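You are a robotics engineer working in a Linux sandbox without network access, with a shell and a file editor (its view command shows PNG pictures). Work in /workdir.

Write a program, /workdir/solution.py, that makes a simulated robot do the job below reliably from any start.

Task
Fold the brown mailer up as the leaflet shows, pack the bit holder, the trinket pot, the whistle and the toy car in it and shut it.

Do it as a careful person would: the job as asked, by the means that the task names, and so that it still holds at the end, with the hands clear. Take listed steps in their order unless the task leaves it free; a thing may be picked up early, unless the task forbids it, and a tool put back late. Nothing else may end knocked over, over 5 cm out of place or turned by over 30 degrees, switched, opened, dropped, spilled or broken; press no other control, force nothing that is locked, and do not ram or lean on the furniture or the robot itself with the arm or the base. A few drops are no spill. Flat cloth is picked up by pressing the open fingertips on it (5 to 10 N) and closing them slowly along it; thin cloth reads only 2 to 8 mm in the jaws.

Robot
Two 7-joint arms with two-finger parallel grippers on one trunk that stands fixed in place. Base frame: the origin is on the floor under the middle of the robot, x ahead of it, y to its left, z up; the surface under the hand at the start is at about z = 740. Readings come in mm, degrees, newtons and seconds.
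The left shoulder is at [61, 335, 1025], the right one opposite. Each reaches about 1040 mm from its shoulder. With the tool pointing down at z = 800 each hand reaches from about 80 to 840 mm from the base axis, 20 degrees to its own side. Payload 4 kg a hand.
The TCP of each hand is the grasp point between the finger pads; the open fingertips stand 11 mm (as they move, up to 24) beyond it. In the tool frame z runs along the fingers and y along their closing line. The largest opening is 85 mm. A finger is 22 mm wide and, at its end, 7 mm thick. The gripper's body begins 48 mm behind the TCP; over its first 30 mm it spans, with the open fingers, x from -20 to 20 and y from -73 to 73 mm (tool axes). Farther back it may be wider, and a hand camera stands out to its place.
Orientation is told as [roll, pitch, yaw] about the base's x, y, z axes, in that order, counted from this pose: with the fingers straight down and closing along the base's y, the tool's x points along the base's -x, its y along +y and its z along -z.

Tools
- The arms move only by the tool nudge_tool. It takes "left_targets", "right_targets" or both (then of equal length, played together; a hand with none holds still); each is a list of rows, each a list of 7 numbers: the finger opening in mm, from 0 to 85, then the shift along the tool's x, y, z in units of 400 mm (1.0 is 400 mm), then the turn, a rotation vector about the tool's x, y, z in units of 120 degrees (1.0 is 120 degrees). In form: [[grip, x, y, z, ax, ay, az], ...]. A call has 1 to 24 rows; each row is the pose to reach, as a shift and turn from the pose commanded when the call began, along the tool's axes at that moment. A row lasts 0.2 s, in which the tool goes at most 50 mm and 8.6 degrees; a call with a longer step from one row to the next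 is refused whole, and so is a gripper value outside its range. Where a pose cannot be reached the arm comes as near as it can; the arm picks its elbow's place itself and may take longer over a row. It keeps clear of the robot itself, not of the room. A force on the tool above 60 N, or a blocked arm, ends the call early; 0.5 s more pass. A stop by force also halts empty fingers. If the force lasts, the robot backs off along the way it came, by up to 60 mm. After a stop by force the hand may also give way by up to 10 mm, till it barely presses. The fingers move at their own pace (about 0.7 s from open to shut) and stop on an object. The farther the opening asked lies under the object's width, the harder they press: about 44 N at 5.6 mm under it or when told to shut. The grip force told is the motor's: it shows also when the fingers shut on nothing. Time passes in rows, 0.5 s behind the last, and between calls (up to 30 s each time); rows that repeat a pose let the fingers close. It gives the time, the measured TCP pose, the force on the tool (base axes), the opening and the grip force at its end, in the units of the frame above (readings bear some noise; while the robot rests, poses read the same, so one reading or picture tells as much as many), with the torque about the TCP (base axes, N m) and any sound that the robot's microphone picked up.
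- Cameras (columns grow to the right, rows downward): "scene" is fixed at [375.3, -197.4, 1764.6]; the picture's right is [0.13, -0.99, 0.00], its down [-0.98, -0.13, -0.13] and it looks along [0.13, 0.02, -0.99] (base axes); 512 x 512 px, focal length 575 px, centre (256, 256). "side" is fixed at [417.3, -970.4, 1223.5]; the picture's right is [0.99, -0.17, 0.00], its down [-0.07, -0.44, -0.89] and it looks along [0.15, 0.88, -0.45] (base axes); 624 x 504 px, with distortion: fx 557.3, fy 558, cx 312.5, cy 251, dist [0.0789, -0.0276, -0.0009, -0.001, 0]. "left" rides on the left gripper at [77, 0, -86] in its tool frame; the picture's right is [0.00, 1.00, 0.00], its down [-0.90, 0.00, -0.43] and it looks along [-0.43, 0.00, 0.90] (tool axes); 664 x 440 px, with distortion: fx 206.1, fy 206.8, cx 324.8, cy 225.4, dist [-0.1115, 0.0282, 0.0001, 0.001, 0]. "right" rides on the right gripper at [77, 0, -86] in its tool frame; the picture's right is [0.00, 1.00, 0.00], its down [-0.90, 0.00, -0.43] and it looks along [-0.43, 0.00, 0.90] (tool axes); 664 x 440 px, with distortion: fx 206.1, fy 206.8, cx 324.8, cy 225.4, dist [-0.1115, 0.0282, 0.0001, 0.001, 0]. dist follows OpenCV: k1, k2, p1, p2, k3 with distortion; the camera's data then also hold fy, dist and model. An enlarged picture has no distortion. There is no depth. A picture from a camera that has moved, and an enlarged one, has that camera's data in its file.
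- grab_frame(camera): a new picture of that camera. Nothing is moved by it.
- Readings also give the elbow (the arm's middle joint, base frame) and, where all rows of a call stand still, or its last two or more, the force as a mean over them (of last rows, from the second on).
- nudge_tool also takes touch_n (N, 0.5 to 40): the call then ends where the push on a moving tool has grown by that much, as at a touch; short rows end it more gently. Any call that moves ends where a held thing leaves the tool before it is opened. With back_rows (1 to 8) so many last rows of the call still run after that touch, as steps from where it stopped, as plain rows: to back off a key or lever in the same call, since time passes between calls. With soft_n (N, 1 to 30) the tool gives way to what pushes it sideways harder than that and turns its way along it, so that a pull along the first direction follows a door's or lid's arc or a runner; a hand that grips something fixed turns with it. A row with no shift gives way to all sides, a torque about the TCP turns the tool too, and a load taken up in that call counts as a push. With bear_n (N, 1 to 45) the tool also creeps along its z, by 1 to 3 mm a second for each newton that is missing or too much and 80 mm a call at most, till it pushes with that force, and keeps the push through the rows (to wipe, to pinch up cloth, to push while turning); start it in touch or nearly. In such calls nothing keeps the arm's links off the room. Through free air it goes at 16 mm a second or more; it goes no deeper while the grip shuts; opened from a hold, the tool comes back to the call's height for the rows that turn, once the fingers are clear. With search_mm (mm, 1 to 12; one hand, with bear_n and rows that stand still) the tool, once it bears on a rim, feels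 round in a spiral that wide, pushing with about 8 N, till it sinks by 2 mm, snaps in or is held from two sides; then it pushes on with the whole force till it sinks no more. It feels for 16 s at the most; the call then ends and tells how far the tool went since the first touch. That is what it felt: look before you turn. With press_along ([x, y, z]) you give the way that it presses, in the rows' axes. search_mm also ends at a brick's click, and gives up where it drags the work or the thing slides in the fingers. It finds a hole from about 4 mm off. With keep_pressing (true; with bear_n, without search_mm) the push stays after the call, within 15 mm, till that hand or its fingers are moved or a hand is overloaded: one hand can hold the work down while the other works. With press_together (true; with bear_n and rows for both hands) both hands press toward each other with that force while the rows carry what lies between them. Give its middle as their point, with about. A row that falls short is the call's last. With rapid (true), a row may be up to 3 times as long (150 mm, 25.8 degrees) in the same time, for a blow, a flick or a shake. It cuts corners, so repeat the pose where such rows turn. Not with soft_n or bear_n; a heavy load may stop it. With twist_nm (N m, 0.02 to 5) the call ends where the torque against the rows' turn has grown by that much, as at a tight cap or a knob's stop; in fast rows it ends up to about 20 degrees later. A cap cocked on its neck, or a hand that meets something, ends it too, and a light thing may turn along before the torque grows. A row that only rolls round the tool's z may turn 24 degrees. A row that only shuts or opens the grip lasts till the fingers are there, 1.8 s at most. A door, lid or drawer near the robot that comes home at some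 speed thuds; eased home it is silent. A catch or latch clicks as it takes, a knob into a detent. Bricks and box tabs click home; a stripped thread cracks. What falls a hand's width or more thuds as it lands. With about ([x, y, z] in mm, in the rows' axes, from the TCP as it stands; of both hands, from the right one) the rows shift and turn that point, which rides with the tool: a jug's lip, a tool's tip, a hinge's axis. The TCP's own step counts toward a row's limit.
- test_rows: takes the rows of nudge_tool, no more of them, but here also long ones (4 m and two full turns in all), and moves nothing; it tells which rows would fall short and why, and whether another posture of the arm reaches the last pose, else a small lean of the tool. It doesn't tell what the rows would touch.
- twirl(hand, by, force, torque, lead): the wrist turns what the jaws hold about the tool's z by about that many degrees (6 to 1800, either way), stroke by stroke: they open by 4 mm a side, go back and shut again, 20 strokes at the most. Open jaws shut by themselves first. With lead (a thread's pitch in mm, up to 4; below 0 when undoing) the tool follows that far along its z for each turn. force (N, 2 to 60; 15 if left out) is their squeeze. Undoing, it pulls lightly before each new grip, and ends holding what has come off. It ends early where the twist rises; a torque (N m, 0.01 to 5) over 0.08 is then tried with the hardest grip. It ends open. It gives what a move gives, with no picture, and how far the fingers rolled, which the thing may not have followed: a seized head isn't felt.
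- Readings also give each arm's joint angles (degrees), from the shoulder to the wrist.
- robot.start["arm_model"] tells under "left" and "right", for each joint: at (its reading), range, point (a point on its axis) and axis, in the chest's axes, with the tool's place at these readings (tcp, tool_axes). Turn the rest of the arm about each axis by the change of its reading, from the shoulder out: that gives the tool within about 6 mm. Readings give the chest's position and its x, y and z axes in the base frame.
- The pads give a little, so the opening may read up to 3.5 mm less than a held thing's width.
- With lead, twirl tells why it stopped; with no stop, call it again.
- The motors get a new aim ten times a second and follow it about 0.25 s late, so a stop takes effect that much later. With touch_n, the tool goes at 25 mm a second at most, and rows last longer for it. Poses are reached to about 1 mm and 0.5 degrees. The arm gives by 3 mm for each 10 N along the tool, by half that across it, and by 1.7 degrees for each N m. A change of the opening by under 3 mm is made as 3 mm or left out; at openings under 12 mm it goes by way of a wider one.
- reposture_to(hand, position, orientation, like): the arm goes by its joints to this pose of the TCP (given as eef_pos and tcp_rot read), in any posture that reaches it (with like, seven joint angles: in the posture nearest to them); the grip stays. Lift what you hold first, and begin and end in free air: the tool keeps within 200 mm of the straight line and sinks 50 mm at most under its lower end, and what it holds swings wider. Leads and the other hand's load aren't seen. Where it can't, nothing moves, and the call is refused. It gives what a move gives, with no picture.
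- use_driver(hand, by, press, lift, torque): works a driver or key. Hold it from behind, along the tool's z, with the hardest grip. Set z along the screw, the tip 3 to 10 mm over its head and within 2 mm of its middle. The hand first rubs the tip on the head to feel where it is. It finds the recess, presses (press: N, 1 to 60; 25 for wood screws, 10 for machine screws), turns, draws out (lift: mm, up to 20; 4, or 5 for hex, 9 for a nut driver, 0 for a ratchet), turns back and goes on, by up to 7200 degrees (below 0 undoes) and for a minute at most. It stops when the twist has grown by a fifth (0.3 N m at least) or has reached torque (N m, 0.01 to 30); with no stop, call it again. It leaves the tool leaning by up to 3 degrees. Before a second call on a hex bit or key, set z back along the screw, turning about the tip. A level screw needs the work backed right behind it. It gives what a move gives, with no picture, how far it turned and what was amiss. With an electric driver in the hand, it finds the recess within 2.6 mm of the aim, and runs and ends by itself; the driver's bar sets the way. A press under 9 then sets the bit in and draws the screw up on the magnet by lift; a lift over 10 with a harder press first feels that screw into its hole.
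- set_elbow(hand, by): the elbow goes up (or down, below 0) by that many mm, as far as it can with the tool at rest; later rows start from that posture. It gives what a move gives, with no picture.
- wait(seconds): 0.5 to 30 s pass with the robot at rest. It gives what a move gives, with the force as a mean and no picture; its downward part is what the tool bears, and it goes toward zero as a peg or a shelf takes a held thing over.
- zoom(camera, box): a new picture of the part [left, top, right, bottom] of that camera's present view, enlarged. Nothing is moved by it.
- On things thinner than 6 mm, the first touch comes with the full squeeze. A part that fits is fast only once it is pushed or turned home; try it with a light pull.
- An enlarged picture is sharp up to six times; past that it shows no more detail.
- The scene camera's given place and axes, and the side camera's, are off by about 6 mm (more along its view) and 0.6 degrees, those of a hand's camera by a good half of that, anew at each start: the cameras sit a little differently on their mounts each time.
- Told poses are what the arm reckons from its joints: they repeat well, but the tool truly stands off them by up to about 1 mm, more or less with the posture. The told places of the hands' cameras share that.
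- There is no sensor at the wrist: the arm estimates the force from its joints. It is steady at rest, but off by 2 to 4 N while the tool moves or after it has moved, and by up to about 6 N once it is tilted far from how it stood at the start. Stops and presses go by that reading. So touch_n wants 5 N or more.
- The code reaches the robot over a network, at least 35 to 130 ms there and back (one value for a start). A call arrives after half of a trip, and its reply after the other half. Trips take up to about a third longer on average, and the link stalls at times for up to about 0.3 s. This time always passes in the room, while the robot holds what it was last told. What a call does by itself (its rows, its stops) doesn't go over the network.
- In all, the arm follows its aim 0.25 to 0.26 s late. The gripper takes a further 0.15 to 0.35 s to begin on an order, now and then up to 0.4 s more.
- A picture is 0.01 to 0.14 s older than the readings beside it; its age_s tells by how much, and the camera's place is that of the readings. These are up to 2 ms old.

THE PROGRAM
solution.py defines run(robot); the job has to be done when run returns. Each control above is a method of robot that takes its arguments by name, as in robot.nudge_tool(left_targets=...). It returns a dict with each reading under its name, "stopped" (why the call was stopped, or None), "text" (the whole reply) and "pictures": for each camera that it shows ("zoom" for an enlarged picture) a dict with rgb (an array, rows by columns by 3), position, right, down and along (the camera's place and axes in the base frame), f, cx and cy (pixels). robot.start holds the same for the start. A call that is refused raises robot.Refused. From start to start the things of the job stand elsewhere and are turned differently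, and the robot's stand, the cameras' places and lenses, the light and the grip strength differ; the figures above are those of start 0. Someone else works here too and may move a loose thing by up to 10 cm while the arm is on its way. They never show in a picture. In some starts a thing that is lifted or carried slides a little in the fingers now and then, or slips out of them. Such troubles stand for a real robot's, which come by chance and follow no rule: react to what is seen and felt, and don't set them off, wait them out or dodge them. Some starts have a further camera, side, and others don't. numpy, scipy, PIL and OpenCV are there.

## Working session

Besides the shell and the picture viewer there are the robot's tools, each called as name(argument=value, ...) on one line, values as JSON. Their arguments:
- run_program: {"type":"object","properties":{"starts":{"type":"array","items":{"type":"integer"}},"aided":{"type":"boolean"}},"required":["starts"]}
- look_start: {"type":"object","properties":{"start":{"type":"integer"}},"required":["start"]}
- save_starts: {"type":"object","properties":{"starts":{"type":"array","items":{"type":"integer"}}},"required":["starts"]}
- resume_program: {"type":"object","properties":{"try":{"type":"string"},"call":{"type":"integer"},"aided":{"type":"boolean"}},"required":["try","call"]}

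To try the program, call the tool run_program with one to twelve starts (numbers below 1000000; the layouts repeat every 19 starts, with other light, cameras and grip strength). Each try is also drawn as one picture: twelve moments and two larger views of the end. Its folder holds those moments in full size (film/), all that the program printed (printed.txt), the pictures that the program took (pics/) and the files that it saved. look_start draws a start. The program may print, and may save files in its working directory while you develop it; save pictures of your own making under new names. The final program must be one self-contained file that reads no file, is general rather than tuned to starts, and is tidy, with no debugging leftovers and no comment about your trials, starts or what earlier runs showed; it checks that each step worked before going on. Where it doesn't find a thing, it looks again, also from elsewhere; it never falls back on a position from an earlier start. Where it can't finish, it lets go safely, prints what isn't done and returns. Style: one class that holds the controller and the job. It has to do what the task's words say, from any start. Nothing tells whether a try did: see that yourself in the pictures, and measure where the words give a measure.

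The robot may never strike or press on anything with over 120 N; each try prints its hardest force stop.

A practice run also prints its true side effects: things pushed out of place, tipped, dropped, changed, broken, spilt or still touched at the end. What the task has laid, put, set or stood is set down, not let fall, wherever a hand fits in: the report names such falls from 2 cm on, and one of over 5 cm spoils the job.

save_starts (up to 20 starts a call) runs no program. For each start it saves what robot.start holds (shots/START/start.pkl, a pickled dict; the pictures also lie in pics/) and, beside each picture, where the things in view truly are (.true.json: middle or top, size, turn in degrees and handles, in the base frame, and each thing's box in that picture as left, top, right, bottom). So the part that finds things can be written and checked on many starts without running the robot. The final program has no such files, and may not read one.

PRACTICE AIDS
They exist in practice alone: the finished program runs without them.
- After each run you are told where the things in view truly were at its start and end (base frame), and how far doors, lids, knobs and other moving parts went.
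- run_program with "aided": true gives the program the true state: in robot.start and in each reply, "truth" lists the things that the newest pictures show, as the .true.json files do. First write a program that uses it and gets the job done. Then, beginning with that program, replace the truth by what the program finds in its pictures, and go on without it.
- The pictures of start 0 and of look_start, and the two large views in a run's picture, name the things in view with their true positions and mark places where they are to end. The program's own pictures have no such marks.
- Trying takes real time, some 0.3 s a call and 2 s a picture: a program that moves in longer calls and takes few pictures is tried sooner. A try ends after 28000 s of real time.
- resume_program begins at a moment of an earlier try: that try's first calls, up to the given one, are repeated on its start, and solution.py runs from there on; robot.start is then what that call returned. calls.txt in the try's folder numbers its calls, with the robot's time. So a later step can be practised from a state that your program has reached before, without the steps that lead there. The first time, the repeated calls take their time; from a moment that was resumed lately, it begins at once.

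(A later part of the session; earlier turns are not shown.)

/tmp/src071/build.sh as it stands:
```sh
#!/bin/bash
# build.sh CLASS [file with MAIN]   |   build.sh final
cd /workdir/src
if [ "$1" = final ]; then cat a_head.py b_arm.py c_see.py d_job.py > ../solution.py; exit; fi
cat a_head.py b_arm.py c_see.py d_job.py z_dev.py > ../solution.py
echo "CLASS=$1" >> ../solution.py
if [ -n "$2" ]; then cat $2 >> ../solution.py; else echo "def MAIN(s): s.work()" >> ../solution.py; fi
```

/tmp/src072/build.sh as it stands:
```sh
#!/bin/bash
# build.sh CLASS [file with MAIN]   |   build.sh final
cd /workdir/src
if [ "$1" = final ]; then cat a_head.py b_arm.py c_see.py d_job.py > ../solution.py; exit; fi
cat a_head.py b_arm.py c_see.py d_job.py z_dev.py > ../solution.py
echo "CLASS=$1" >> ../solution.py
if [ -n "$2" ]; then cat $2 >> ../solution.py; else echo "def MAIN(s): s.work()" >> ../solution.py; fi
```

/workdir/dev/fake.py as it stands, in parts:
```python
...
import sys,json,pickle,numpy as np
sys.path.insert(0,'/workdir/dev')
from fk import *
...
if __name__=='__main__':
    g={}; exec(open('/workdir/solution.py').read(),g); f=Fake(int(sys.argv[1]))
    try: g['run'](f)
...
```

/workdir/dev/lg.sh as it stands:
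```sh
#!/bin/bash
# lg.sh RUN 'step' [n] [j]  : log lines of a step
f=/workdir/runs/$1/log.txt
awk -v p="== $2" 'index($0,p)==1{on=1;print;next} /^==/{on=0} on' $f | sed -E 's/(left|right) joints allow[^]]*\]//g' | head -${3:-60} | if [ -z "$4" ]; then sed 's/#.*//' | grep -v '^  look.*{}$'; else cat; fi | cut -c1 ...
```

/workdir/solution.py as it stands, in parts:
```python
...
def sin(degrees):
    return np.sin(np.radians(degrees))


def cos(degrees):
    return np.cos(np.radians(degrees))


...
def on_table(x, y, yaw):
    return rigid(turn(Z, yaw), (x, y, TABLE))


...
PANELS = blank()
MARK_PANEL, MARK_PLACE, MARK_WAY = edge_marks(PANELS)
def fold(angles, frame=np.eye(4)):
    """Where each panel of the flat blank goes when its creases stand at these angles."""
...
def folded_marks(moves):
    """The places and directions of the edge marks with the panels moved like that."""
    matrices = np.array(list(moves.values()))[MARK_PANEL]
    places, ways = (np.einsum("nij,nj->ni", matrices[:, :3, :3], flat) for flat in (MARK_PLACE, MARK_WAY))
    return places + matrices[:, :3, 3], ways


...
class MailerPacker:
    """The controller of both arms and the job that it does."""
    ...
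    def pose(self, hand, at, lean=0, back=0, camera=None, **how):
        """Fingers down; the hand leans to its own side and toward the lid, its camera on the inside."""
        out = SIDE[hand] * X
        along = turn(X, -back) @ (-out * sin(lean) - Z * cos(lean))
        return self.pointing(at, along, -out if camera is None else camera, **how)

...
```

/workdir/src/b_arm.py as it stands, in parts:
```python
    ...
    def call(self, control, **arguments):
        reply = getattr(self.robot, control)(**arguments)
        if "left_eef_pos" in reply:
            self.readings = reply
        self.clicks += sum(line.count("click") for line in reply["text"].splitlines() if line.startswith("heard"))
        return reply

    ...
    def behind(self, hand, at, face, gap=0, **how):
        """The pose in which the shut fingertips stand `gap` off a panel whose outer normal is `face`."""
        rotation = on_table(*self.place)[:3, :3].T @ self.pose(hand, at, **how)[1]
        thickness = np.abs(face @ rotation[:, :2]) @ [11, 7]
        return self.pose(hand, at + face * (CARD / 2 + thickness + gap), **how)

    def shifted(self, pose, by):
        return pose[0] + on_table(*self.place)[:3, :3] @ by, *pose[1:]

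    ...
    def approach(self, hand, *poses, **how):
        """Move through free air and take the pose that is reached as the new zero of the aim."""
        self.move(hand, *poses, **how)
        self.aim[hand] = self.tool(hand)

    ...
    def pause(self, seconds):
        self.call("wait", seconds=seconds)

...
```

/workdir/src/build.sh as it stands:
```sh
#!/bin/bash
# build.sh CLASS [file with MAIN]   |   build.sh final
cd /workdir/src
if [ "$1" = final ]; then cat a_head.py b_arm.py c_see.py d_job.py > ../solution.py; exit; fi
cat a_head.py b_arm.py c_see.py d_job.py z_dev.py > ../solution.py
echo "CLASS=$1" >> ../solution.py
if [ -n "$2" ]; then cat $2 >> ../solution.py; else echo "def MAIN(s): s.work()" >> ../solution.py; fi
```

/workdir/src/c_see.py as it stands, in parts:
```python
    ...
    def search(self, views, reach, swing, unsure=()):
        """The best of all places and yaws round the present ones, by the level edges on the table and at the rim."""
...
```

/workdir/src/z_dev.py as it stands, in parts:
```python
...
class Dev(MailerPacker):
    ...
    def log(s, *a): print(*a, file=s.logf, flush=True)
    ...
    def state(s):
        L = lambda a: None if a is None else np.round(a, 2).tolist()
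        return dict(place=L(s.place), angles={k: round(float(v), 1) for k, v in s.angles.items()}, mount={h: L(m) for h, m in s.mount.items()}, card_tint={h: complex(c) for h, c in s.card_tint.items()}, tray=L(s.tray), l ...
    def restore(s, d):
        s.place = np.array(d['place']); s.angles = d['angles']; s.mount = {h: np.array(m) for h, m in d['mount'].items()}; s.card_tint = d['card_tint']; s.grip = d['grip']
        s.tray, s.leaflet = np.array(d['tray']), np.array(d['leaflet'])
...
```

View /workdir/pics/m.png

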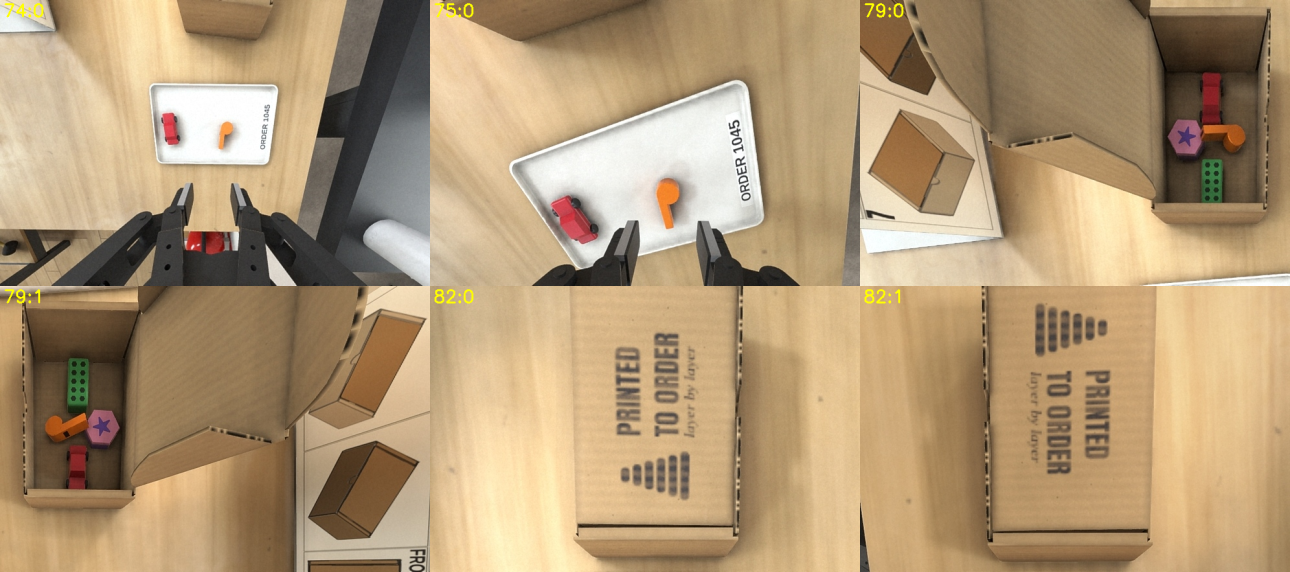

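```bash
cd /workdir && cat > /tmp/m1.py <<'EOF'
import ast
def load(s, run, what):
    for l in open(f'/workdir/runs/{run}/state.txt'):
        w, n, d = eval(l)
        if what in w: s.restore(d); s.step = w; return
def MAIN(s):
    s.restore(STATE); s.step='x'
    s.place=np.array([496.0,-207.0,-88.4])
    hand='right'; side=1
    start = s.behind(hand, np.array([139.,68,36]), Y, 12, lean=30, camera=-0.45*Y-X)
    for by in ((55,0,100),(30,0,20),(20,0,13),(10,0,7),(0,0,0)):
        s.approach(hand, s.shifted(start,by)); s.call('grab_frame',camera='left'); s.pause(0.5)
    s.call('grab_frame',camera='right')
    s.call('zoom',camera='scene',box=[170,130,350,310])
    try: s.call('zoom',camera='side',box=[200,100,480,380])
    except Exception as e: print(e)
EOF
python3 - <<'EOF' >> /tmp/m1.py
for l in open('/workdir/runs/072_start2/state.txt'):
    w,n,d=eval(l)
    if 'right ears' in w:
        d.pop('lens'); print('STATE =',repr(d))
EOF
src/build.sh Dev /tmp/m1.py; sed -n 143,147p runs/072_start2/calls.txt | cut -c1-150
```

```text
143 213.7 s nudge_tool
144 219.2 s wait
145 221.9 s nudge_tool
146 223.8 s nudge_tool
147 227.2 s nudge_tool
```

resume_program(try="072_start2", call=145, aided=true)

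```text
start 2: the program crashed; ended at 222 s after 0 calls; force stops 0; side effects: order box is still touched; picture: runs/073_start2/film.png
truly, at the start (base frame, mm): brown mailer middle [446.0, -197.0, 741.0], turned -78.0 degrees; bit holder middle [435.0, 137.0, 753.0], turned -90.0 degrees; brown mailer inside top [450.0, -196.0, 743.0], turned -78.0 degrees; trinket pot middle [533.0, 116.0, 753.0], turned -83.0 degrees; whistle middle [485.0, 155.0, 752.0], turned -98.0 degrees; toy car middle [595.0, 138.0, 754.0], turned -87.0 degrees; order tray middle [510.0, 137.0, 746.0], turned -93.0 degrees; brown mailer back wall middle [535.0, -178.0, 741.0], turned to -0.0 degrees (shut 90.0, open 0.0); brown mailer right back ear middle [559.0, -298.0, 741.0], turned to 0.0 degrees (shut 90.0, open 0.0); brown mailer right outer wall middle [473.0, -321.0, 741.0], turned to 0.0 degrees (shut 90.0, open 0.0); brown mailer lid middle [622.0, -159.0, 741.0], turned to -0.0 degrees (shut 90.0, open 0.0); brown mailer right wall top middle [480.0, -353.0, 741.0], turned to 0.0 degrees (shut 90.0, open 0.0); brown mailer front wall middle [358.0, -216.0, 741.0], turned to 0.0 degrees (shut 90.0, open 0.0); brown mailer left back ear middle [508.0, -59.0, 741.0], turned to 0.0 degrees (shut 90.0, open 0.0); brown mailer right lid wing middle [646.0, -265.0, 741.0], turned to 0.0 degrees (shut 90.0, open 0.0); brown mailer left outer wall middle [420.0, -72.0, 741.0], turned to 0.0 degrees (shut 90.0, open 0.0)
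truly, at the end (base frame, mm): brown mailer middle [497.0, -207.0, 741.0], turned -88.0 degrees; bit holder middle [435.0, 137.0, 753.0], turned -90.0 degrees; brown mailer inside top [501.0, -206.0, 743.0], turned -88.0 degrees; trinket pot middle [533.0, 116.0, 753.0], turned -83.0 degrees; whistle middle [485.0, 155.0, 752.0], turned -98.0 degrees; toy car middle [595.0, 138.0, 754.0], turned -87.0 degrees; brown mailer front wall middle [427.0, -209.0, 769.0], turned to 72.4 degrees (shut 90.0, open 0.0); brown mailer back wall middle [568.0, -204.0, 769.0], turned to 70.7 degrees (shut 90.0, open 0.0); brown mailer left outer wall middle [492.0, -79.0, 742.0], turned to 0.0 degrees (shut 90.0, open 0.0); brown mailer left front ear middle [423.0, -87.0, 768.0], turned to 0.0 degrees (shut 90.0, open 0.0); brown mailer left back ear middle [563.0, -82.0, 768.0], turned to -0.7 degrees (shut 90.0, open 0.0); brown mailer right front ear middle [456.0, -310.0, 776.0], turned to 76.0 degrees (shut 90.0, open 0.0); brown mailer left wall top middle [491.0, -47.0, 742.0], turned to -0.1 degrees (shut 90.0, open 0.0); brown mailer right inner wall middle [504.0, -398.0, 742.0], turned to 0.0 degrees (shut 90.0, open 0.0); brown mailer right wall top middle [503.0, -366.0, 742.0], turned to -0.0 degrees (shut 90.0, open 0.0); brown mailer lid middle [612.0, -202.0, 845.0], turned to -16.4 degrees (shut 90.0, open 0.0)
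truly, parts that move: brown mailer back wall turns from 90 (shut) to 0 (open) degrees: -0 at the start, -0 to 140 on the way, 70.7 at the end; brown mailer right back ear turns from 90 (shut) to 0 (open) degrees: 0 at the start, -11.1 to 0 on the way, -0.7 at the end; brown mailer right outer wall turns from 90 (shut) to 0 (open) degrees: 0 at the start, 0 to 0.1 on the way, 0 at the end; brown mailer lid turns from 90 (shut) to 0 (open) degrees: -0 at the start, -35.7 to 3.3 on the way, -16.4 at the end; brown mailer right wall top turns from 90 (shut) to 0 (open) degrees: 0 at the start, -0.1 to 0 on the way, -0 at the end; brown mailer front wall turns from 90 (shut) to 0 (open) degrees: 0 at the start, 0 to 130 on the way, 72.4 at the end; brown mailer left back ear turns from 90 (shut) to 0 (open) degrees: 0 at the start, -11.1 to 0 on the way, -0.7 at the end; brown mailer right lid wing turns from 90 (shut) to 0 (open) degrees: 0 at the start, -10.7 to 71.8 on the way, 5.5 at the end
Traceback (most recent call last):
  File "solution.py", line 1303, in run
    s = CLASS(robot)
  File "solution.py", line 1232, in __init__
    super().__init__(robot); s.take(robot.start)
    ~~~~~~~~~~~~~~~~^^^^^^^
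  File "solution.py", line 287, in __init__
    self.lens = {hand: self.camera(robot.start["pictures"][hand], self.into_tool(hand)) for hand in HANDS}
                                   ~~~~~~~~~~~~~~~~~~~~~~~^^^^^^
KeyError: 'left'
```

```bash
cd /workdir && grep -nE ' back=|lid=' runs/072_start2/log.txt | sed 's/#.*//' | sed -n 5,16p | cut -c1-200; python3 - <<'EOF'
import sys; sys.path.insert(0,'dev')
import pickle
for n in range(13,23):
    d=pickle.load(open(f'runs/072_start2/look{n:03d}.pkl','rb')); T=d['truth']
    print(n,d['n'],[T['brown mailer '+k]['now'] for k in('back wall','lid','right lid wing')],[d['state']['angles'][k] for k in('back','lid','right wing')], 'brown mailer back wall' in d['seen'])
EOF
sed -n 140,147p runs/073_start2/calls.txt
```

```text
68:[85] 128 fold_back_wall R(113.5,104.5,135.3|5,2,-3|3) back=82 lid=-17 LBE=-1 RBE=-1 RW=5 box=(421,-195,-89,0) 
69:[86] 129 fold_back_wall R(113.2,105.5,135.8|4,2,-1|40) back=77 RW=6 box=(421,-195,-88,0) 
73:[90] 137 retire L(-51.5,-45.3,124.8|3,-2,1|0) back=76 box=(420,-193,-89,0) 
75:  look 13 q [0.73] [418.7, -193.0, -88.8] err [-0.0, -1.3, 0.2] {back=77, lid=-18, RW=4/6, front=1} 2.4s
83:[102] 153 slide_to L(2.1,76.2,4.7|1,-5,9|0) back=71 lid=-16 box=(496,-208,-89,0) 
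110:  look 19 q [0.66] [495.1, -206.3, -88.3] err [0.2, -0.9, -0.3] {front=77, back=72, lid=-19} 1.4s
123:[146] 224 fold_ear R(139.8,93.1,37.5|4,3,5|0) back=70 
124:[147] 227 fold_ear R(73.5,27.0,34.0|7,3,1|0) back=86 RBE=142 RW=117 RT=1 box=(490,-204,-92,0) 
125:[148] 233 fold_ear L(-30.1,-4.1,6.8|-4,-6,25|0) R(72.9,26.9,34.0|6,3,1|0) back=85 
126:[149] 235 fold_ear R(170.2,59.7,104.4|1,1,-1|0) back=77 lid=-15 RBE=83 RW=67 
131:  look 22 q [0.66] [488.8, -203.4, -92.3] err [0.4, -1.2, -0.3] {RFE=78/76, RBE=83/83, front=74, back=78, lid=-16} 2.2s
145:[170] 273 fold_ear L(-71.9,28.9,36.3|1,-2,1|0) back=80 LBE=130 
13 93 [76.5, -16.6, 5.5] [77.2, -18.3, 4.1] False
14 96 [76.5, -16.6, 5.5] [77.2, -18.1, 4.1] True
15 101 [76.4, -16.6, 5.5] [77.6, -18.9, 4.1] True
16 106 [70.9, -16.4, 5.5] [71.6, -16.8, 4.1] True
17 109 [70.9, -16.4, 5.5] [70.3, -14.5, 4.1] True
18 115 [70.9, -16.4, 5.5] [71.3, -15.6, 4.1] True
19 132 [70.7, -16.4, 5.5] [71.8, -19.2, 4.1] False
20 135 [70.7, -16.4, 5.5] [70.6, -15.3, 4.1] True
21 141 [70.7, -16.4, 5.5] [71.6, -16.6, 4.1] True
22 155 [77.2, -14.7, 67.0] [77.8, -16.2, 4.1] False
140 205.9 s zoom
141 206.1 s zoom
142 209.6 s nudge_tool
143 213.7 s nudge_tool
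144 219.2 s wait
145 221.9 s nudge_tool
```

```bash
cd /workdir && for r in 072_start19 072_start27 071_start32 072_start2; do echo $r; grep -E '^\[.* back=|^==' runs/$r/log.txt | sed 's/#.*//' | awk '/sliding/{f=1} f' | head -14 | cut -c1-180; done; sed -n 76,90p runs/072_start2/log.txt | cut -c1-220
```

```text
072_start19
== sliding the mailer into free room call 112
[121] 178 slide_to L(-4.3,81.2,5.0|0,-5,10|0) back=70 box=(478,-270,-94,0) 
== folding the front wall call 125
[175] 261 retire L(-16.8,11.1,111.8|2,1,-0|0) back=69 box=(484,-268,-90,0) 
== folding the right ears call 178
[192] 292 fold_ear R(138.8,93.2,37.3|2,-0,4|0) back=68 
[193] 295 fold_ear R(72.7,27.0,34.4|2,0,0|0) back=83 RBE=133 RW=107 box=(483,-268,-91,0) 
[194] 300 fold_ear L(-29.0,-1.2,7.3|-1,-1,25|0) R(72.6,27.5,34.6|2,0,-0|0) back=82 RW=106 
[195] 303 fold_ear R(170.2,59.7,105.4|-1,0,-2|0) back=76 RBE=77 RW=61 
== folding the left ears call 201
[216] 340 fold_ear L(-73.0,27.8,36.9|2,1,0|0) back=79 LBE=129 
[217] 346 fold_ear L(-73.4,28.2,37.1|3,1,0|0) R(30.9,-0.1,7.0|-2,-0,25|0) back=77 LBE=128 
[218] 349 fold_ear L(-170.2,60.3,106.1|2,1,1|0) back=74 LBE=74 
== raising the left outer wall call 225
072_start27
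== sliding the mailer into free room call 89
[98] 153 slide_to L(0.2,109.0,4.9|-0,-6,9|0) back=70 box=(458,-182,-92,0) 
== folding the front wall call 116
[139] 211 retire L(-17.9,11.2,112.9|-0,-0,1|0) back=69 box=(474,-180,-91,0) 
== folding the right ears call 190
[205] 324 fold_ear R(73.3,28.2,36.3|1,-0,-1|0) back=79 RBE=128 
[206] 330 fold_ear L(-30.1,0.5,7.5|1,-2,25|0) R(73.2,28.2,36.3|2,0,-1|0) back=78 
[207] 333 fold_ear R(170.0,60.6,106.2|2,0,-0|0) back=75 RBE=74 
== folding the left ears call 213
[228] 372 fold_ear L(-72.7,28.6,36.8|-3,-1,0|0) back=80 LBE=129 
[229] 378 fold_ear L(-72.4,29.1,36.0|-2,-1,-0|0) R(31.0,1.1,7.0|0,-2,26|0) back=78 
[230] 380 fold_ear L(-171.2,61.0,106.4|-0,-2,-0|0) back=76 LBE=75 
[233] 384 retire R(31.1,0.3,135.2|0,1,-1|0) back=75 box=(472,-174,-88,0) 
== raising the left outer wall call 236
071_start32
== sliding call 77
[86] 128 slide_to L(-6.9,93.0,4.6|-0,-5,9|0) back=71 box=(464,-102,-93,0) 
== the front wall call 90
== the right ears call 115
[130] 196 fold_ear R(73.3,28.1,36.1|0,-0,1|0) back=80 RBE=129 
[131] 202 fold_ear L(-29.8,0.1,6.8|-2,-2,26|0) R(73.4,28.6,36.2|-0,-1,0|0) back=78 
[132] 206 fold_ear R(170.2,61.1,105.0|0,-1,1|0) back=76 RBE=75 
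== the left ears call 139
[154] 242 fold_ear L(-72.7,27.6,37.4|-2,-3,1|0) back=80 LBE=129 
[155] 248 fold_ear L(-73.0,27.8,37.6|-2,-3,1|0) R(29.4,-0.1,7.2|0,-1,26|0) back=79 LBE=128 
[156] 251 fold_ear L(-170.9,60.2,106.3|-1,-3,-2|0) back=76 LBE=74 box=(464,-95,-91,0) 
== the left outer wall call 162
[180] 283 raise_side L(-65.8,0.4,71.0|-4,-1,2|0) back=72 front=71 LBE=108 LFE=107 LO=96 LT=15 LI=59 
[181] 286 raise_side L(-65.7,0.3,71.1|-4,-1,2|0) R(41.0,0.9,6.0|2,-2,28|0) back=71 front=70 
072_start2
== sliding the mailer into free room call 93
[102] 153 slide_to L(2.1,76.2,4.7|1,-5,9|0) back=71 lid=-16 box=(496,-208,-89,0) 
== folding the front wall call 106
== folding the right ears call 132
[146] 224 fold_ear R(139.8,93.1,37.5|4,3,5|0) back=70 
[147] 227 fold_ear R(73.5,27.0,34.0|7,3,1|0) back=86 RBE=142 RW=117 RT=1 box=(490,-204,-92,0) 
[148] 233 fold_ear L(-30.1,-4.1,6.8|-4,-6,25|0) R(72.9,26.9,34.0|6,3,1|0) back=85 
[149] 235 fold_ear R(170.2,59.7,104.4|1,1,-1|0) back=77 lid=-15 RBE=83 RW=67 
== folding the left ears call 155
[170] 273 fold_ear L(-71.9,28.9,36.3|1,-2,1|0) back=80 LBE=130 
[171] 278 fold_ear L(-72.7,29.3,36.5|1,-2,1|0) R(28.7,1.7,7.0|0,-0,26|0) back=78 LBE=129 
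[172] 282 fold_ear L(-170.4,60.7,105.3|2,-0,-0|0) back=76 LBE=74 
== raising the left outer wall call 178
[196] 316 raise_side L(-66.7,1.1,70.6|-0,-1,3|0) back=72 front=71 LBE=109 LFE=109 LO=96 LT=16 LI=58 
== sliding the mailer into free room call 93
[94] 143 hold L(-14.3,-9.8,124.5|1,-0,1|0)  # [78, 51, 53, 74, -50, 69, 67] [-65, 31, -54, 106, 7, 58, 100] [136, 7, 1284]
  look 14 q [0.68] [418.9, -193.3, -88.7] err [0.2, -1.2, 0.3] {} 1.1s
[97] 145 hold L(-16.0,-9.5,80.5|2,-1,0|0)  # [77, 53, 51, 77, -52, 64, 70] [-65, 31, -54, 106, 7, 58, 100] [141, -2, 1269]
[98] 147 hold L(-15.8,-9.8,8.6|1,-1,0|0)  # [76, 59, 48, 80, -58, 58, 74] [-65, 31, -54, 106, 7, 58, 100] [151, -23, 1232]
[99] 149 hold L(-15.1,-9.7,4.3|-1,-4,10|0)  # [76, 60, 47, 80, -58, 57, 74] [-65, 31, -54, 106, 7, 58, 100] [154, -25, 1230]
  look 15 q [0.68] [419.1, -193.6, -88.8] err [0.6, -1.0, 0.2] {} 1.3s
[102] 153 slide_to L(2.1,76.2,4.7|1,-5,9|0) back=71 lid=-16 box=(496,-208,-89,0) # [65, 66, 46, 61, -55, 65, 70] [-65, 31, -54, 106, 7, 58, 100] [227, -18, 1190]
[103] 154 slide_to L(-16.0,-6.5,117.6|1,-1,-2|0) box=(496,-207,-89,0) # [65, 58, 50, 55, -50, 76, 65] [-65, 32, -54, 106, 7, 58, 100] [218, 4, 1239]
[104] 156 retire R(199.8,-15.9,164.7|1,2,-2|0)  # [65, 58, 50, 55, -50, 76, 65] [-53, 39, -49, 91, 10, 65, 96] [218, 4, 1239]
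  look 16 q [0.66] [494.8, -207.9, -89.1] err [0.9, -1.2, -0.1] {} 1.3s
== folding the front wall call 106
[107] 158 hold L(-14.5,15.3,125.3|2,-1,0|0)  # [59, 50, 41, 76, -67, 60, 89] [-53, 39, -49, 91, 10, 65, 96] [233, 51, 1287]
  look 17 q [0.6] [494.7, -208.0, -89.1] err [1.0, -1.3, -0.1] {} 1.3s
[110] 161 hold L(-14.9,14.7,79.9|2,-2,0|0)  # [57, 53, 37, 78, -70, 56, 94] [-53, 39, -49, 91, 10, 65, 96] [246, 44, 1271]
```

```bash
cd /workdir && cat dev/fake.py; cp -r src /tmp/src073; cat > dev/clr.py <<'EOF'
import numpy as np
def hand_dist(P, pose, reach):
    """distance from points to a rough hand model"""
    p,R,g=pose; L=(P-p)@R; x,y=abs(L[:,0]),abs(L[:,1]); s=reach(g)-L[:,2]; z=-L[:,2]
    def box(dx,dy,dz): 
        d=np.c_[dx,dy,dz]; return np.linalg.norm(np.maximum(d,0),axis=1)+np.minimum(d.max(1),0)
    W=np.interp(g,[0,85],[64,73]); half=np.minimum(W,g/2+np.interp(s,[0,6,7,46,72,80],[7,7,13,30,58,64]))
    return np.min([box(x-11,(y-half)*.85,np.maximum(-s,z-60)),box(x-20,y-W,np.maximum(45-z,z-80)),box(x-38,y-48,np.maximum(80-z,z-170)),
                   box(abs(L[:,0]-72)-30,y-25,np.maximum(78-z,z-115))],axis=0)
EOF
cat > /tmp/c1.py <<'EOF'
import sys; sys.path.insert(0,'/workdir/dev')
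from clr import *
g={}; exec(open('/workdir/solution.py').read(),g); globals().update(g)
s=MailerPacker.__new__(MailerPacker); s.place=np.array([0,0,0.])
def pts(angles,names):
    P,_=folded_marks(fold(angles,on_table(0,0,0))); return P[np.isin(MARK_PANEL,[list(PANELS).index(n) for n in names])]
def test(at,start_path):
    for b,l in ((68,-17),(77,-15)):
        P=pts({'back':b,'lid':l},['right wing','lid','tuck'])
        print(b,[int(hand_dist(P,p,finger_reach).min()) for p in start_path+[at(a) for a in range(0,133,12)]])
    H=s.pose('left',(-30,0,7),25); C=H[0]+np.array([(x,y,z) for x in np.linspace(42,102,5) for y in np.linspace(-25,25,5) for z in np.linspace(-115,-78,4)])@H[1].T
    print('  cam',[int(hand_dist(C,at(a),finger_reach).min()) for a in (90,110,132)])
    P=pts({'front':75,'right front ear':76},['right front ear']); print('  fear',[int(hand_dist(P,at(a),finger_reach).min()) for a in (60,90,110,132)])
for name,leanf,camf,z in (('old',lambda a:30,lambda a:.45,36),('a',lambda a:np.interp(a,[40,100],[40,30]),lambda a:np.interp(a,[40,100],[0,.45]),36),('b',lambda a:36,lambda a:.45*min(1,a/90),36),('c',lambda a:30,lambda a:.45*min(1,a/90),36)):
    def at(angle,gap=0):
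        tip=np.array([95+44*cos(angle),68-44*sin(angle),z]); face=np.array([sin(angle),cos(angle),0])
        return s.behind('right',tip,face,gap,lean=leanf(angle),back=-10*min(1,angle/90),camera=-camf(angle)*Y-X)
    st=at(0,12); print(name); test(at,[s.shifted(st,(55,0,100)),s.shifted(st,(30,0,20)),st])
EOF
python3 /tmp/c1.py
```

```text
"""kinematic stand-in: min-norm IK only, to check reach and elbow places offline"""
import sys,json,pickle,numpy as np
sys.path.insert(0,'/workdir/dev')
from fk import *
R0=np.diag([-1.,1,-1])
class Fake:
    class Refused(Exception): pass
    def __init__(s,k,truth=None):
        s.start=pickle.load(open(f'/workdir/shots/{k}/start.pkl','rb')); s.t=0; s.n=0; s.log=[]
        T={}
        for c in('scene','side','left','right'): T.update({x['name']:x for x in json.load(open(f'/workdir/shots/{k}/pics/000_{c}.true.json'))['things']})
        s.truth=list(T.values()); s.start['truth']=s.truth
        s.q={h:np.array(s.start[h+'_joint angles'],float) for h in('left','right')}; s.g={h:85 for h in s.q}
    def reply(s,text=''):
        r={'stopped':None,'text':text,'time_s':round(s.t,1),'pictures':{},'truth':s.truth}; s.n+=1
        for h,q in s.q.items():
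            P,A,t,R=fk(h,q); r.update({h+'_eef_pos':t.tolist(),h+'_tcp_rot':Rot.from_matrix(R@R0).as_euler('xyz',degrees=True).tolist(),h+'_contact_force':[-6,-6*(1 if h=='right' else -1),0],h+'_width':s.g[h],h+'_joint angles':q.tolist(),h+'_elbow':P[3].round().tolist()})
        return r
    def check(s,h,p):
        P,A,t,R=fk(h,s.q[h]); rg=np.array(M[h]['range']); q=s.q[h]; s.log.append((s.n,h,q.copy(),P))
        if np.linalg.norm(t-p)>2 or (q<rg[:,0]+3).any() or (q>rg[:,1]-3).any(): return f'{h} out of reach {q.round()}'
        return ''
    def nudge_tool(s,left_targets=None,right_targets=None,**k):
        text=''
        for h,rows in(('left',left_targets),('right',right_targets)):
            if rows is None: continue
            _,_,p,R=fk(h,s.q[h])
            for r in rows:
                t=p+R@np.array(r[1:4])*400; s.q[h]=ik(h,t,R@Rot.from_rotvec(np.radians(np.array(r[4:])*120)).as_matrix(),s.q[h]); s.g[h]=r[0]; text=text or s.check(h,t)
            n=len(rows)
        s.t+=0.2*n+0.6
        return s.reply(text)
    def reposture_to(s,hand,position,orientation,like):
        p=np.array(position); R=Rot.from_euler('xyz',orientation,degrees=True).as_matrix()@R0; q=ik(hand,p,R,like,200)
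        for _ in range(30): q=ik(hand,p,R,q+0.3*(np.array(like)-q))
        if hand=='left': q=swivel(hand,q,-6)
        s.q[hand]=q; s.t+=4; return s.reply(s.check(hand,p))
    def wait(s,seconds): s.t+=seconds; return s.reply()
    def zoom(s,**k): return s.reply()
    def grab_frame(s,**k): return s.reply()
if __name__=='__main__':
    g={}; exec(open('/workdir/solution.py').read(),g); f=Fake(int(sys.argv[1]))
    try: g['run'](f)
    finally:
        L=[(P[3][1],n,P[3].round()) for n,h,q,P in f.log if h=='left' and P[3][0]>200]
        if L: print('left elbow max',max(L,key=lambda x:x[0])[1:])
        print('time',f.t,'calls',f.n)
old
68 [61, 29, 0, 2, 10, 17, 23, 27, 30, 33, 37, 40, 41, 39, 34]
77 [48, 33, 12, 6, 3, 1, 7, 12, 15, 17, 19, 23, 26, 30, 21]
  cam [57, 42, 26]
  fear [36, 17, 10, 16]
a
68 [64, 40, 28, 29, 32, 33, 32, 31, 35, 36, 36, 39, 41, 39, 34]
77 [53, 43, 24, 29, 33, 33, 31, 22, 18, 20, 19, 22, 26, 30, 21]
  cam [61, 42, 26]
  fear [36, 16, 10, 16]
b
68 [64, 40, 26, 27, 25, 23, 26, 31, 34, 35, 37, 38, 39, 38, 33]
77 [52, 43, 20, 26, 27, 23, 16, 15, 19, 20, 20, 21, 23, 26, 22]
  cam [71, 56, 40]
  fear [36, 17, 10, 14]
c
68 [63, 38, 20, 20, 18, 17, 22, 28, 32, 33, 37, 40, 41, 39, 34]
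77 [52, 41, 14, 20, 19, 16, 9, 11, 16, 18, 19, 23, 26, 30, 21]
  cam [57, 42, 26]
  fear [36, 17, 10, 16]
```

```bash
cd /workdir && dev/lg.sh 072_start27 'locking the left' 75 | cut -c1-190 | grep -vE 'retire|^\[[0-9]+\] [0-9]+ hold '; echo; dev/lg.sh 072_start19 'locking the left' 45 | cut -c1-190 | grep -vE 'retire'
```

```text
== locking the left inner wall call 299
[300] 485 hold_walls_upright R(105.6,-0.8,134.3|-0,1,2|85) RBE=74 
  look 44 q [0.69] [471.1, -137.3, -89.2] err [0.3, -0.9, -0.2] {} 0.9s
[303] 488 hold_walls_upright R(104.0,-0.1,68.3|0,1,1|85)  
[304] 489 hold_walls_upright R(104.6,-0.0,61.7|1,1,3|85) back=69 front=72 
[305] 490 hold_walls_upright R(103.8,0.3,59.7|0,1,5|71) back=75 front=79 RFE=76 RO=47 
[306] 492 hold_walls_upright R(103.3,-0.1,57.4|-0,2,5|59) back=81 front=84 RBE=75 RFE=78 RO=36 
[307] 493 hold_walls_upright R(103.3,0.3,56.0|-0,-0,11|56) back=82 front=86 RO=29 
[308] 494 hold_walls_upright R(103.1,0.7,53.9|-0,-0,14|57) back=85 front=89 RO=16 
[309] 495 hold_walls_upright R(103.5,0.5,52.4|-0,-0,12|58) back=88 front=91 RFE=77 RO=4 
  look 45 q [0.54] [471.6, -137.0, -89.2] err [-0.0, -0.4, -0.2] {} 1.1s
[312] 498 crease_ridge L(-214.4,-3.7,50.3|-1,-0,1|0) front=92 LO=44 RO=0 
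[313] 502 crease_ridge L(-92.3,-3.7,63.0|-10,-8,28|0) LBE=90 LFE=90 LO=90 LT=66 LI=31 RO=1 
[314] 505 crease_ridge L(-92.4,-3.7,62.9|-10,-8,28|0) R(104.3,-1.1,51.9|-0,-1,11|58) LT=67 LI=30 RO=2 
[315] 507 crease_ridge L(-170.0,-3.6,79.8|-0,-0,1|0) LO=52 LT=36 LI=32 RO=0 
[316] 511 roll_in L(-179.9,-4.4,77.3|-2,0,1|60)  
[317] 514 roll_in L(-84.2,-4.4,55.7|-1,0,4|61) LO=90 LT=56 LI=49 RO=2 
[318] 515 roll_in L(-84.2,-4.3,53.8|-0,-0,4|48) LBE=89 LO=88 LT=59 LI=53 RO=3 
[319] 519 roll_in L(-85.5,-4.6,12.0|-1,-2,4|32) LBE=90 LO=89 LT=75 LI=83 RO=4 
[320] 523 roll_in L(-93.6,-4.1,12.6|1,-1,3|21) LT=68 LI=104 box=(473,-137,-89,0) 
[321] 525 roll_in L(-94.7,-4.7,11.5|-0,-0,1|9) LO=90 LT=69 LI=111 
[322] 528 roll_in L(-94.6,-2.9,4.6|-3,-4,19|9)  
[323] 529 roll_in L(-94.9,-3.8,5.7|0,1,2|9) RBE=74 
[324] 531 roll_in L(-94.7,-4.4,7.7|-0,-1,2|40) LO=89 LT=64 LI=99 
[325] 532 roll_in L(-96.4,-4.2,30.4|2,-0,0|85) LBE=89 LFE=89 LO=83 LT=51 LI=81 RO=3 
[326] 534 roll_in L(-117.0,-4.3,110.4|1,-0,1|85) LO=52 LT=42 LI=65 RO=0 box=(472,-136,-89,0) 
  look 46 q [0.73] [471.9, -136.5, -88.4] err [0.5, -0.1, -0.4] {LO=51, LT=58, LI=47, front=92/92, back=91/90, lid=-17/-16} 2.8s
  look 47 q [0.82] [471.9, -136.2, -88.3] err [0.2, -1.1, -0.3] {LO=52/52, LT=45/42, LI=61/65, front=79, back=78, RO=18, lid=-17} 3.7s
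FAILED locking the left inner wall
[336] 550 hold_walls_upright R(103.5,-0.3,133.5|1,0,3|85)  
  look 48 q [0.79] [471.7, -136.4, -88.3] err [0.3, -1.3, -0.3] {} 1.1s
[339] 553 hold_walls_upright R(103.8,0.5,69.1|1,1,1|85) back=77 
[340] 554 hold_walls_upright R(103.9,0.3,61.4|1,-0,2|85)  
[341] 556 hold_walls_upright R(104.1,0.5,59.6|1,1,2|72) back=78 front=80 
[342] 557 hold_walls_upright R(104.3,0.3,56.7|1,0,3|58) back=82 front=86 
[343] 559 hold_walls_upright R(104.4,0.9,55.5|1,-0,7|56) back=84 front=89 
[344] 560 hold_walls_upright R(104.3,0.6,54.2|2,-0,10|56) back=86 front=90 RO=7 
[345] 561 hold_walls_upright R(104.4,1.5,53.1|1,-0,10|57) back=87 front=92 RO=2 
  look 49 q [0.58] [471.8, -136.6, -88.4] err [0.6, -1.2, -0.4] {} 0.8s
[348] 566 roll_in L(-179.4,-4.4,76.5|-1,0,1|60) LFE=88 LO=47 RO=0 
[349] 568 roll_in L(-85.2,-4.0,58.8|-4,-2,10|62) LBE=85 LO=52 LT=50 LI=70 
[350] 570 roll_in L(-89.0,-3.8,58.2|-7,-5,15|51) LBE=93 LO=53 LT=57 LI=62 
[351] 573 roll_in L(-85.5,-1.8,17.3|-2,-0,9|33) back=77 front=83 LBE=75 LFE=67 LO=0 LT=120 LI=9 RBE=74 RFE=76 RO=13 box=(472,-181,-90,0) 
[352] 575 roll_in L(-87.3,-3.9,11.2|0,1,1|24) back=75 front=78 LFE=52 LO=10 LT=81 LI=-1 RFE=75 RO=14 box=(478,-194,-87,0) stopped in row 3 (left hand): the held thing left the tool; the comm
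[353] 579 roll_in L(-93.6,-4.5,12.2|1,-0,1|12) front=77 LFE=60 LO=9 LT=78 LI=2 box=(474,-194,-89,0) 
[354] 581 roll_in L(-95.1,-3.8,11.9|0,-2,3|5) LO=7 LT=80 LI=3 box=(474,-196,-89,0) 
[355] 584 roll_in L(-94.5,-1.8,4.3|-4,-1,16|4) back=74 front=83 LFE=59 LO=2 LI=7 box=(471,-200,-90,2) 
[356] 585 roll_in L(-95.1,-3.8,6.3|-0,0,1|5) front=78 LFE=61 LO=1 LT=78 box=(470,-199,-89,0) 
[357] 587 roll_in L(-95.4,-4.1,7.0|0,0,0|40) LFE=74 LO=3 LT=72 LI=6 box=(471,-204,-88,0) 
[358] 588 roll_in L(-96.8,-4.0,29.8|0,-1,-0|85) LO=14 
[359] 590 roll_in L(-117.9,-4.1,110.1|-1,-2,-0|85)  
[362] 595 reposture L(-198.9,-14.1,164.6|1,-1,1|0)  
  look 50 q [0.12, 0.46] [470.4, -199.7, -87.9] err [-4.3, -0.5, 0.1] {LO=50, LT=28, LI=16, front=79/78, back=88/74, lid=-17/-16} 6.9s
  look 51 q [0.7] [470.3, -203.9, -88.0] err [-0.2, -0.7, 0.0] {LO=34, LT=35/72, LI=17/6, front=79, back=74, RO=18/14, lid=-16} 5.0s
FAILED locking the left inner wall
[372] 613 hold_walls_upright R(104.8,-0.5,133.0|1,-1,0|85)  
  look 52 q [0.65] [470.6, -204.0, -88.1] err [-0.1, -0.4, -0.1] {} 1.0s
[375] 616 hold_walls_upright R(104.1,-0.1,70.3|-1,-0,1|85)  
[376] 617 hold_walls_upright R(103.9,-0.3,62.0|-1,1,1|85)  
[377] 618 hold_walls_upright R(103.9,-0.0,59.7|-1,0,3|71) back=76 front=79 
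[378] 620 hold_walls_upright R(103.8,-0.1,56.9|-1,-1,3|58) back=82 front=86 
[379] 621 hold_walls_upright R(103.6,0.7,55.3|-0,-1,7|55) back=84 front=89 
[380] 622 hold_walls_upright R(103.9,0.3,54.7|-0,-2,11|56) back=86 RO=13 
[381] 623 hold_walls_upright R(104.5,-0.3,53.2|0,-2,10|57) back=88 front=91 RO=6 box=(471,-204,-88,1) 
  look 53 q [0.54] [470.9, -203.8, -88.2] err [-0.2, -0.1, -0.2] {} 1.0s

== locking the left inner wall call 295
[296] 464 hold_walls_upright R(105.3,-1.0,135.1|-0,-1,0|85) RBE=77 
  look 44 q [0.7] [497.5, -227.9, -93.1] err [0.9, -0.5, -0.1] {} 0.7s
[299] 466 hold_walls_upright R(103.3,-0.2,69.0|1,-2,1|85)  
[300] 467 hold_walls_upright R(103.6,0.2,61.9|-0,1,5|86) front=69 
[301] 469 hold_walls_upright R(103.8,0.9,59.9|-1,2,3|71) back=73 front=77 RO=49 
[302] 471 hold_walls_upright R(104.4,1.0,57.5|-1,-0,5|58) back=79 front=80 lid=-18 RBE=76 RFE=75 RW=55 RO=41 
[303] 472 hold_walls_upright R(104.2,1.7,55.8|0,-1,11|55) back=80 front=82 lid=-20 RFE=76 RW=51 RO=38 
[304] 473 hold_walls_upright R(104.4,1.9,54.3|2,-1,13|56) back=82 front=84 lid=-21 RFE=75 RW=46 RO=32 
[305] 474 hold_walls_upright R(104.7,2.1,52.9|4,-2,14|57) back=84 front=85 lid=-22 RW=41 RO=27 
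  look 45 q [0.66] [497.5, -227.4, -93.1] err [0.4, -0.5, -0.1] {} 1.2s
[308] 477 crease_ridge L(-215.4,-4.5,50.3|2,0,-1|0) LO=43 RW=39 RO=26 
[309] 482 crease_ridge L(-91.9,-4.0,61.7|-6,-7,21|0) LBE=90 LFE=90 LO=90 LT=82 RFE=76 RO=24 box=(497,-227,-93,0) 
[310] 484 crease_ridge L(-91.9,-3.9,61.6|-5,-7,21|0) R(104.7,1.0,52.0|4,-2,11|58) LT=83 
[311] 487 crease_ridge L(-170.4,-4.6,79.5|1,-0,-0|0) LFE=84 LO=50 LT=45 RW=35 RO=23 
[312] 491 roll_in L(-180.7,-4.6,76.7|-0,-0,0|60) RW=33 RO=22 
[313] 493 roll_in L(-85.7,-4.6,55.1|-1,-2,2|60) LFE=90 LO=90 LT=67 LI=38 
[314] 495 roll_in L(-85.7,-4.3,53.5|-1,-2,2|48) LBE=89 LFE=89 LO=84 LT=72 LI=42 
[315] 498 roll_in L(-86.1,-4.8,11.8|2,-1,2|32) LO=89 LT=98 LI=59 
[316] 503 roll_in L(-93.6,-4.8,12.2|5,1,1|14) LBE=90 LFE=90 LO=90 LT=71 LI=104 RBE=77 box=(498,-227,-93,0) 
[317] 504 roll_in L(-96.0,-4.5,12.2|3,0,0|10) LT=70 LI=110 RBE=76 box=(498,-226,-93,0) 
[318] 508 roll_in L(-95.7,-2.7,5.2|-3,-4,16|9) LT=80 LI=100 RO=21 box=(498,-227,-93,0) heard: click, click 
[319] 508 roll_in L(-95.6,-3.1,5.6|2,0,1|9)  
[320] 510 roll_in L(-95.9,-3.8,6.9|1,-1,0|40) LI=99 
[321] 512 roll_in L(-97.6,-4.4,30.0|-0,-1,0|85)  
[322] 514 roll_in L(-118.2,-4.4,109.5|1,-2,0|85) RW=31 RO=20 box=(498,-227,-93,1) 
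[325] 519 reposture L(-199.4,-14.6,165.5|2,0,0|0)  
  look 46 q [0.73] [498.1, -228.2, -93.1] err [1.1, 0.1, -0.1] {LO=91, LT=93, LI=67, front=87/88, back=89/88, lid=-20/-19} 2.9s
[328] 523 lock_side L(-93.4,-4.1,125.2|-0,-0,-0|0)  
[329] 525 lock_side L(-94.5,-3.5,63.8|1,-1,0|0) RBE=77 box=(498,-227,-93,0) 
[330] 527 lock_side L(-93.5,-3.3,61.6|-5,-6,21|0) LT=82 LI=97 RFE=77 
  look 47 q [0.66] [498.8, -229.3, -92.6] err [0.3, -0.2, -0.6] {LO=90/90, LT=87/82, LI=76/97, front=89, back=89, RO=21/20, lid=-19} 5.0s
```

```bash
cd /workdir && for r in runs/06[89]* runs/07[012]*; do [ -f $r/log.txt ] || continue; python3 - $r <<'EOF'
import sys,re
st={}; out=[]
for l in open(sys.argv[1]+'/log.txt'):
    l=l.split('#')[0]
    if l.startswith('['):
        for k,v in re.findall(r' (\w+)=(-?\d+)',l): st[k]=int(v)
        if 'hold_walls' in l: z=re.search(r'\(([^|]*)\|([^|]*)\|(\d+)',l); last=(z.group(1).split(',')[2],z.group(2).split(',')[2],z.group(3),st.get('front'),st.get('back'),st.get('RO')); out.append(last)
        if 'click' in l: out.append('CLICK '+l.split()[2]+l.split()[3][0]+str((st.get('front'),st.get('back'))))
if out: print(sys.argv[1],*[o for o in out if isinstance(o,str) or float(o[0])<58][:8])
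EOF
done; dev/lg.sh 072_start2 'locking the left' 30 | cut -c1-170 | grep -vE 'retire'; dev/lg.sh 071_start32 'the right inner' 40 | cut -c1-170 | grep -vE 'retire'
```

```text
runs/069_start13 ('57.6', '4', '58', 78, 80, 42) ('55.2', '7', '48', 81, 84, 32)
runs/069_start14 ('57.3', '5', '58', 81, 79, 41) ('54.5', '7', '48', 85, 84, 30) CLICK lock_sideL(85, 84) CLICK roll_inR(86, 86)
runs/069_start8 ('57.4', '5', '59', 81, 80, 40) ('54.1', '8', '47', 86, 86, 28)
runs/071_start19 ('57.0', '3', '57', 81, 79, 40) ('56.0', '9', '55', 83, 81, 35) ('54.6', '10', '56', 85, 82, 30) ('53.9', '10', '58', 86, 84, 26) CLICK roll_inL(86, 84) CLICK roll_inR(88, 87)
runs/071_start27 ('57.6', '3', '58', 79, 79, 42) ('55.5', '9', '56', 81, 81, 38) ('54.4', '9', '56', 83, 83, 33) ('54.2', '9', '57', 83, 83, 32) CLICK roll_inL(83, 83)
runs/071_start29 ('57.1', '2', '57', 81, 80, 42) ('56.0', '6', '55', 83, 81, 40) ('55.1', '9', '56', 84, 82, 36) ('54.4', '9', '56', 85, 83, 33) CLICK roll_inL(85, 83) CLICK roll_inR(88, 87)
runs/071_start32 ('57.6', '3', '58', 78, 80, 41) ('55.8', '8', '56', 81, 82, 37) ('54.7', '8', '56', 83, 84, 33) ('54.1', '8', '56', 84, 84, 30) CLICK roll_inL(84, 85) CLICK roll_inR(87, 88)
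runs/072_start19 ('57.5', '5', '58', 80, 79, 41) ('55.8', '11', '55', 82, 80, 38) ('54.3', '13', '56', 84, 82, 32) ('52.9', '14', '57', 85, 84, 27) CLICK roll_inL(85, 84) CLICK roll_inR(88, 87)
runs/072_start2 ('57.8', '4', '58', 82, 78, 40) ('56.3', '11', '56', 84, 79, 36) ('54.8', '15', '57', 86, 81, 28) ('53.6', '16', '57', 87, 82, 24) CLICK roll_inL(87, 83)
runs/072_start27 ('57.4', '5', '59', 84, 81, 36) ('56.0', '11', '56', 86, 82, 29) ('53.9', '14', '57', 89, 85, 16) ('52.4', '12', '58', 91, 88, 4) ('56.7', '3', '58', 86, 82, 12) ('55.5', '7', '56', 89, 84, 12) ('54.2', '10', '56', 90, 86, 7) ('53.1', '10', '57', 92, 87, 2)
== locking the left inner wall call 242
[243] 387 hold_walls_upright R(104.5,-0.3,133.8|1,2,-0|85)  
  look 35 q [0.57] [511.5, -167.1, -93.6] err [0.2, -1.5, -0.6] {} 1.3s
[246] 390 hold_walls_upright R(104.0,-1.4,69.5|1,1,0|85)  
[247] 390 hold_walls_upright R(103.3,-0.2,62.3|0,-0,3|85) back=68 RBE=84 RFE=78 
[248] 391 hold_walls_upright R(103.1,-0.8,60.1|0,-1,3|70) back=74 front=76 RBE=83 RFE=77 RO=51 
[249] 393 hold_walls_upright R(103.0,-0.4,57.8|1,-2,4|58) back=78 front=82 lid=-18 RFE=76 RW=64 RO=40 
[250] 394 hold_walls_upright R(102.9,0.6,56.3|2,-2,11|56) back=79 front=84 lid=-20 RFE=77 RW=63 RO=36 
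[251] 395 hold_walls_upright R(103.1,0.8,54.8|2,-3,15|57) back=81 front=86 lid=-23 RW=61 RO=28 
[252] 396 hold_walls_upright R(102.9,0.7,53.6|2,-4,16|57) back=82 front=87 lid=-25 RW=59 RO=24 
  look 36 q [0.61] [512.1, -166.9, -93.7] err [-0.0, -0.9, -0.7] {} 0.9s
[255] 398 crease_ridge L(-215.2,-3.4,51.2|2,-2,0|0) back=83 LO=44 RW=58 
[256] 403 crease_ridge L(-92.7,-3.3,61.2|-4,-6,23|0) LBE=90 LFE=90 LO=90 LT=80 
[257] 405 crease_ridge L(-92.5,-3.3,61.0|-4,-6,23|0) R(103.3,-0.4,52.9|3,-4,14|57) LT=83 
[258] 407 crease_ridge L(-170.0,-3.9,79.4|2,-1,1|0) LFE=85 LO=52 LT=44 RW=55 
[259] 411 roll_in L(-180.7,-4.4,76.3|2,-1,0|60) LO=50 RFE=78 RW=54 
[260] 414 roll_in L(-85.3,-4.4,54.5|2,-1,2|60) LFE=90 LO=90 LT=66 LI=40 
[261] 416 roll_in L(-85.5,-4.3,52.5|2,-1,2|48) LBE=89 LFE=89 LO=84 LT=70 LI=44 
[262] 419 roll_in L(-87.3,-4.5,11.5|3,-1,2|33) LFE=90 LO=89 LT=93 LI=65 
[263] 423 roll_in L(-93.2,-3.6,11.6|6,-0,1|14) LBE=90 LO=90 LT=70 LI=105 
[264] 424 roll_in L(-95.7,-3.9,12.0|3,-1,3|10) LI=110 
[265] 428 roll_in L(-95.4,-4.1,10.7|-2,-9,29|10) LT=80 LI=100 heard: click, click 
[266] 428 roll_in L(-95.4,-4.2,10.7|1,-4,12|10)  
[267] 431 roll_in L(-95.6,-4.1,6.3|1,-1,-1|40) LI=99 RBE=82 
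[268] 432 roll_in L(-97.3,-3.8,29.6|2,-1,-0|85)  
[269] 434 roll_in L(-118.3,-3.6,109.6|2,-1,1|85) RW=48 
[272] 439 reposture L(-199.6,-15.6,164.8|2,-2,-0|0)  
  look 37 q [0.79] [511.6, -166.6, -93.0] err [-0.3, -1.4, -0.0] {LO=90, LT=65, LI=96, front=87/88, back=88/87, lid=-29/-27} 3.4s
== the right inner wall call 263
[264] 404 hold L(-93.9,-3.2,124.3|-2,-1,-1|0)  
[267] 406 hold L(-95.2,-3.8,86.7|-0,-0,-0|0)  
[268] 406 hold L(-94.4,-4.3,66.3|-2,1,0|0)  
[269] 408 hold L(-93.2,-4.4,61.0|-4,-5,23|0)  
[270] 409 hold L(-94.2,-4.5,61.3|-2,-2,21|0) LT=84 
[273] 411 crease_ridge R(215.1,-4.3,50.2|-2,0,0|0) RO=22 
[274] 416 crease_ridge R(92.3,-4.2,60.8|4,-6,26|0) RBE=90 RFE=90 RO=90 RT=84 RI=32 
[275] 419 crease_ridge L(-94.2,-4.4,61.2|-2,-2,22|0) R(92.2,-4.2,60.7|4,-6,26|0)  
[276] 421 crease_ridge R(170.7,-4.5,80.2|-1,0,0|0) RFE=84 RO=48 RT=46 
[277] 424 roll_in R(188.6,-4.2,76.3|1,-0,-2|76)  
[278] 427 roll_in R(92.5,-4.9,48.3|1,1,0|76) RBE=89 RFE=89 RO=84 RT=72 RI=45 
[279] 431 roll_in R(86.2,-4.6,12.1|-2,1,-0|33) RO=89 RT=98 RI=60 
[280] 436 roll_in R(92.5,-4.4,12.6|-6,0,-0|14) RBE=90 RFE=90 RO=90 RT=71 RI=104 
[281] 438 roll_in R(95.4,-3.8,12.4|-1,1,2|9) RI=109 box=(475,-58,-92,0) 
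[282] 441 roll_in R(95.2,-3.0,5.7|1,-3,23|9) RT=82 RI=99 heard: click, click 
[283] 442 roll_in R(95.3,-3.0,5.8|-2,2,-0|9)  
[284] 444 roll_in R(95.5,-4.6,6.4|0,0,1|40) RI=98 box=(474,-58,-92,0) 
[285] 445 roll_in R(97.2,-4.2,29.3|-0,-0,-2|85)  
[286] 447 roll_in R(118.4,-4.7,110.1|-0,-0,-1|85)  
[287] 450 lock_side R(93.6,-4.2,124.6|-1,0,-1|0)  
  look 39 [474.0, -58.0, -92.0] {'RO': 90, 'RT': 82, 'RI': 98, 'RFE': -99, 'RBE': -99}
[290] 452 lock_side R(94.0,-4.0,63.1|-0,-0,-1|0)  
[291] 454 lock_side R(92.4,-3.0,61.1|1,-5,25|0) RT=83 RI=96 
[296] 461 reposture L(-198.8,-15.5,165.4|-2,-1,-1|0)  
```

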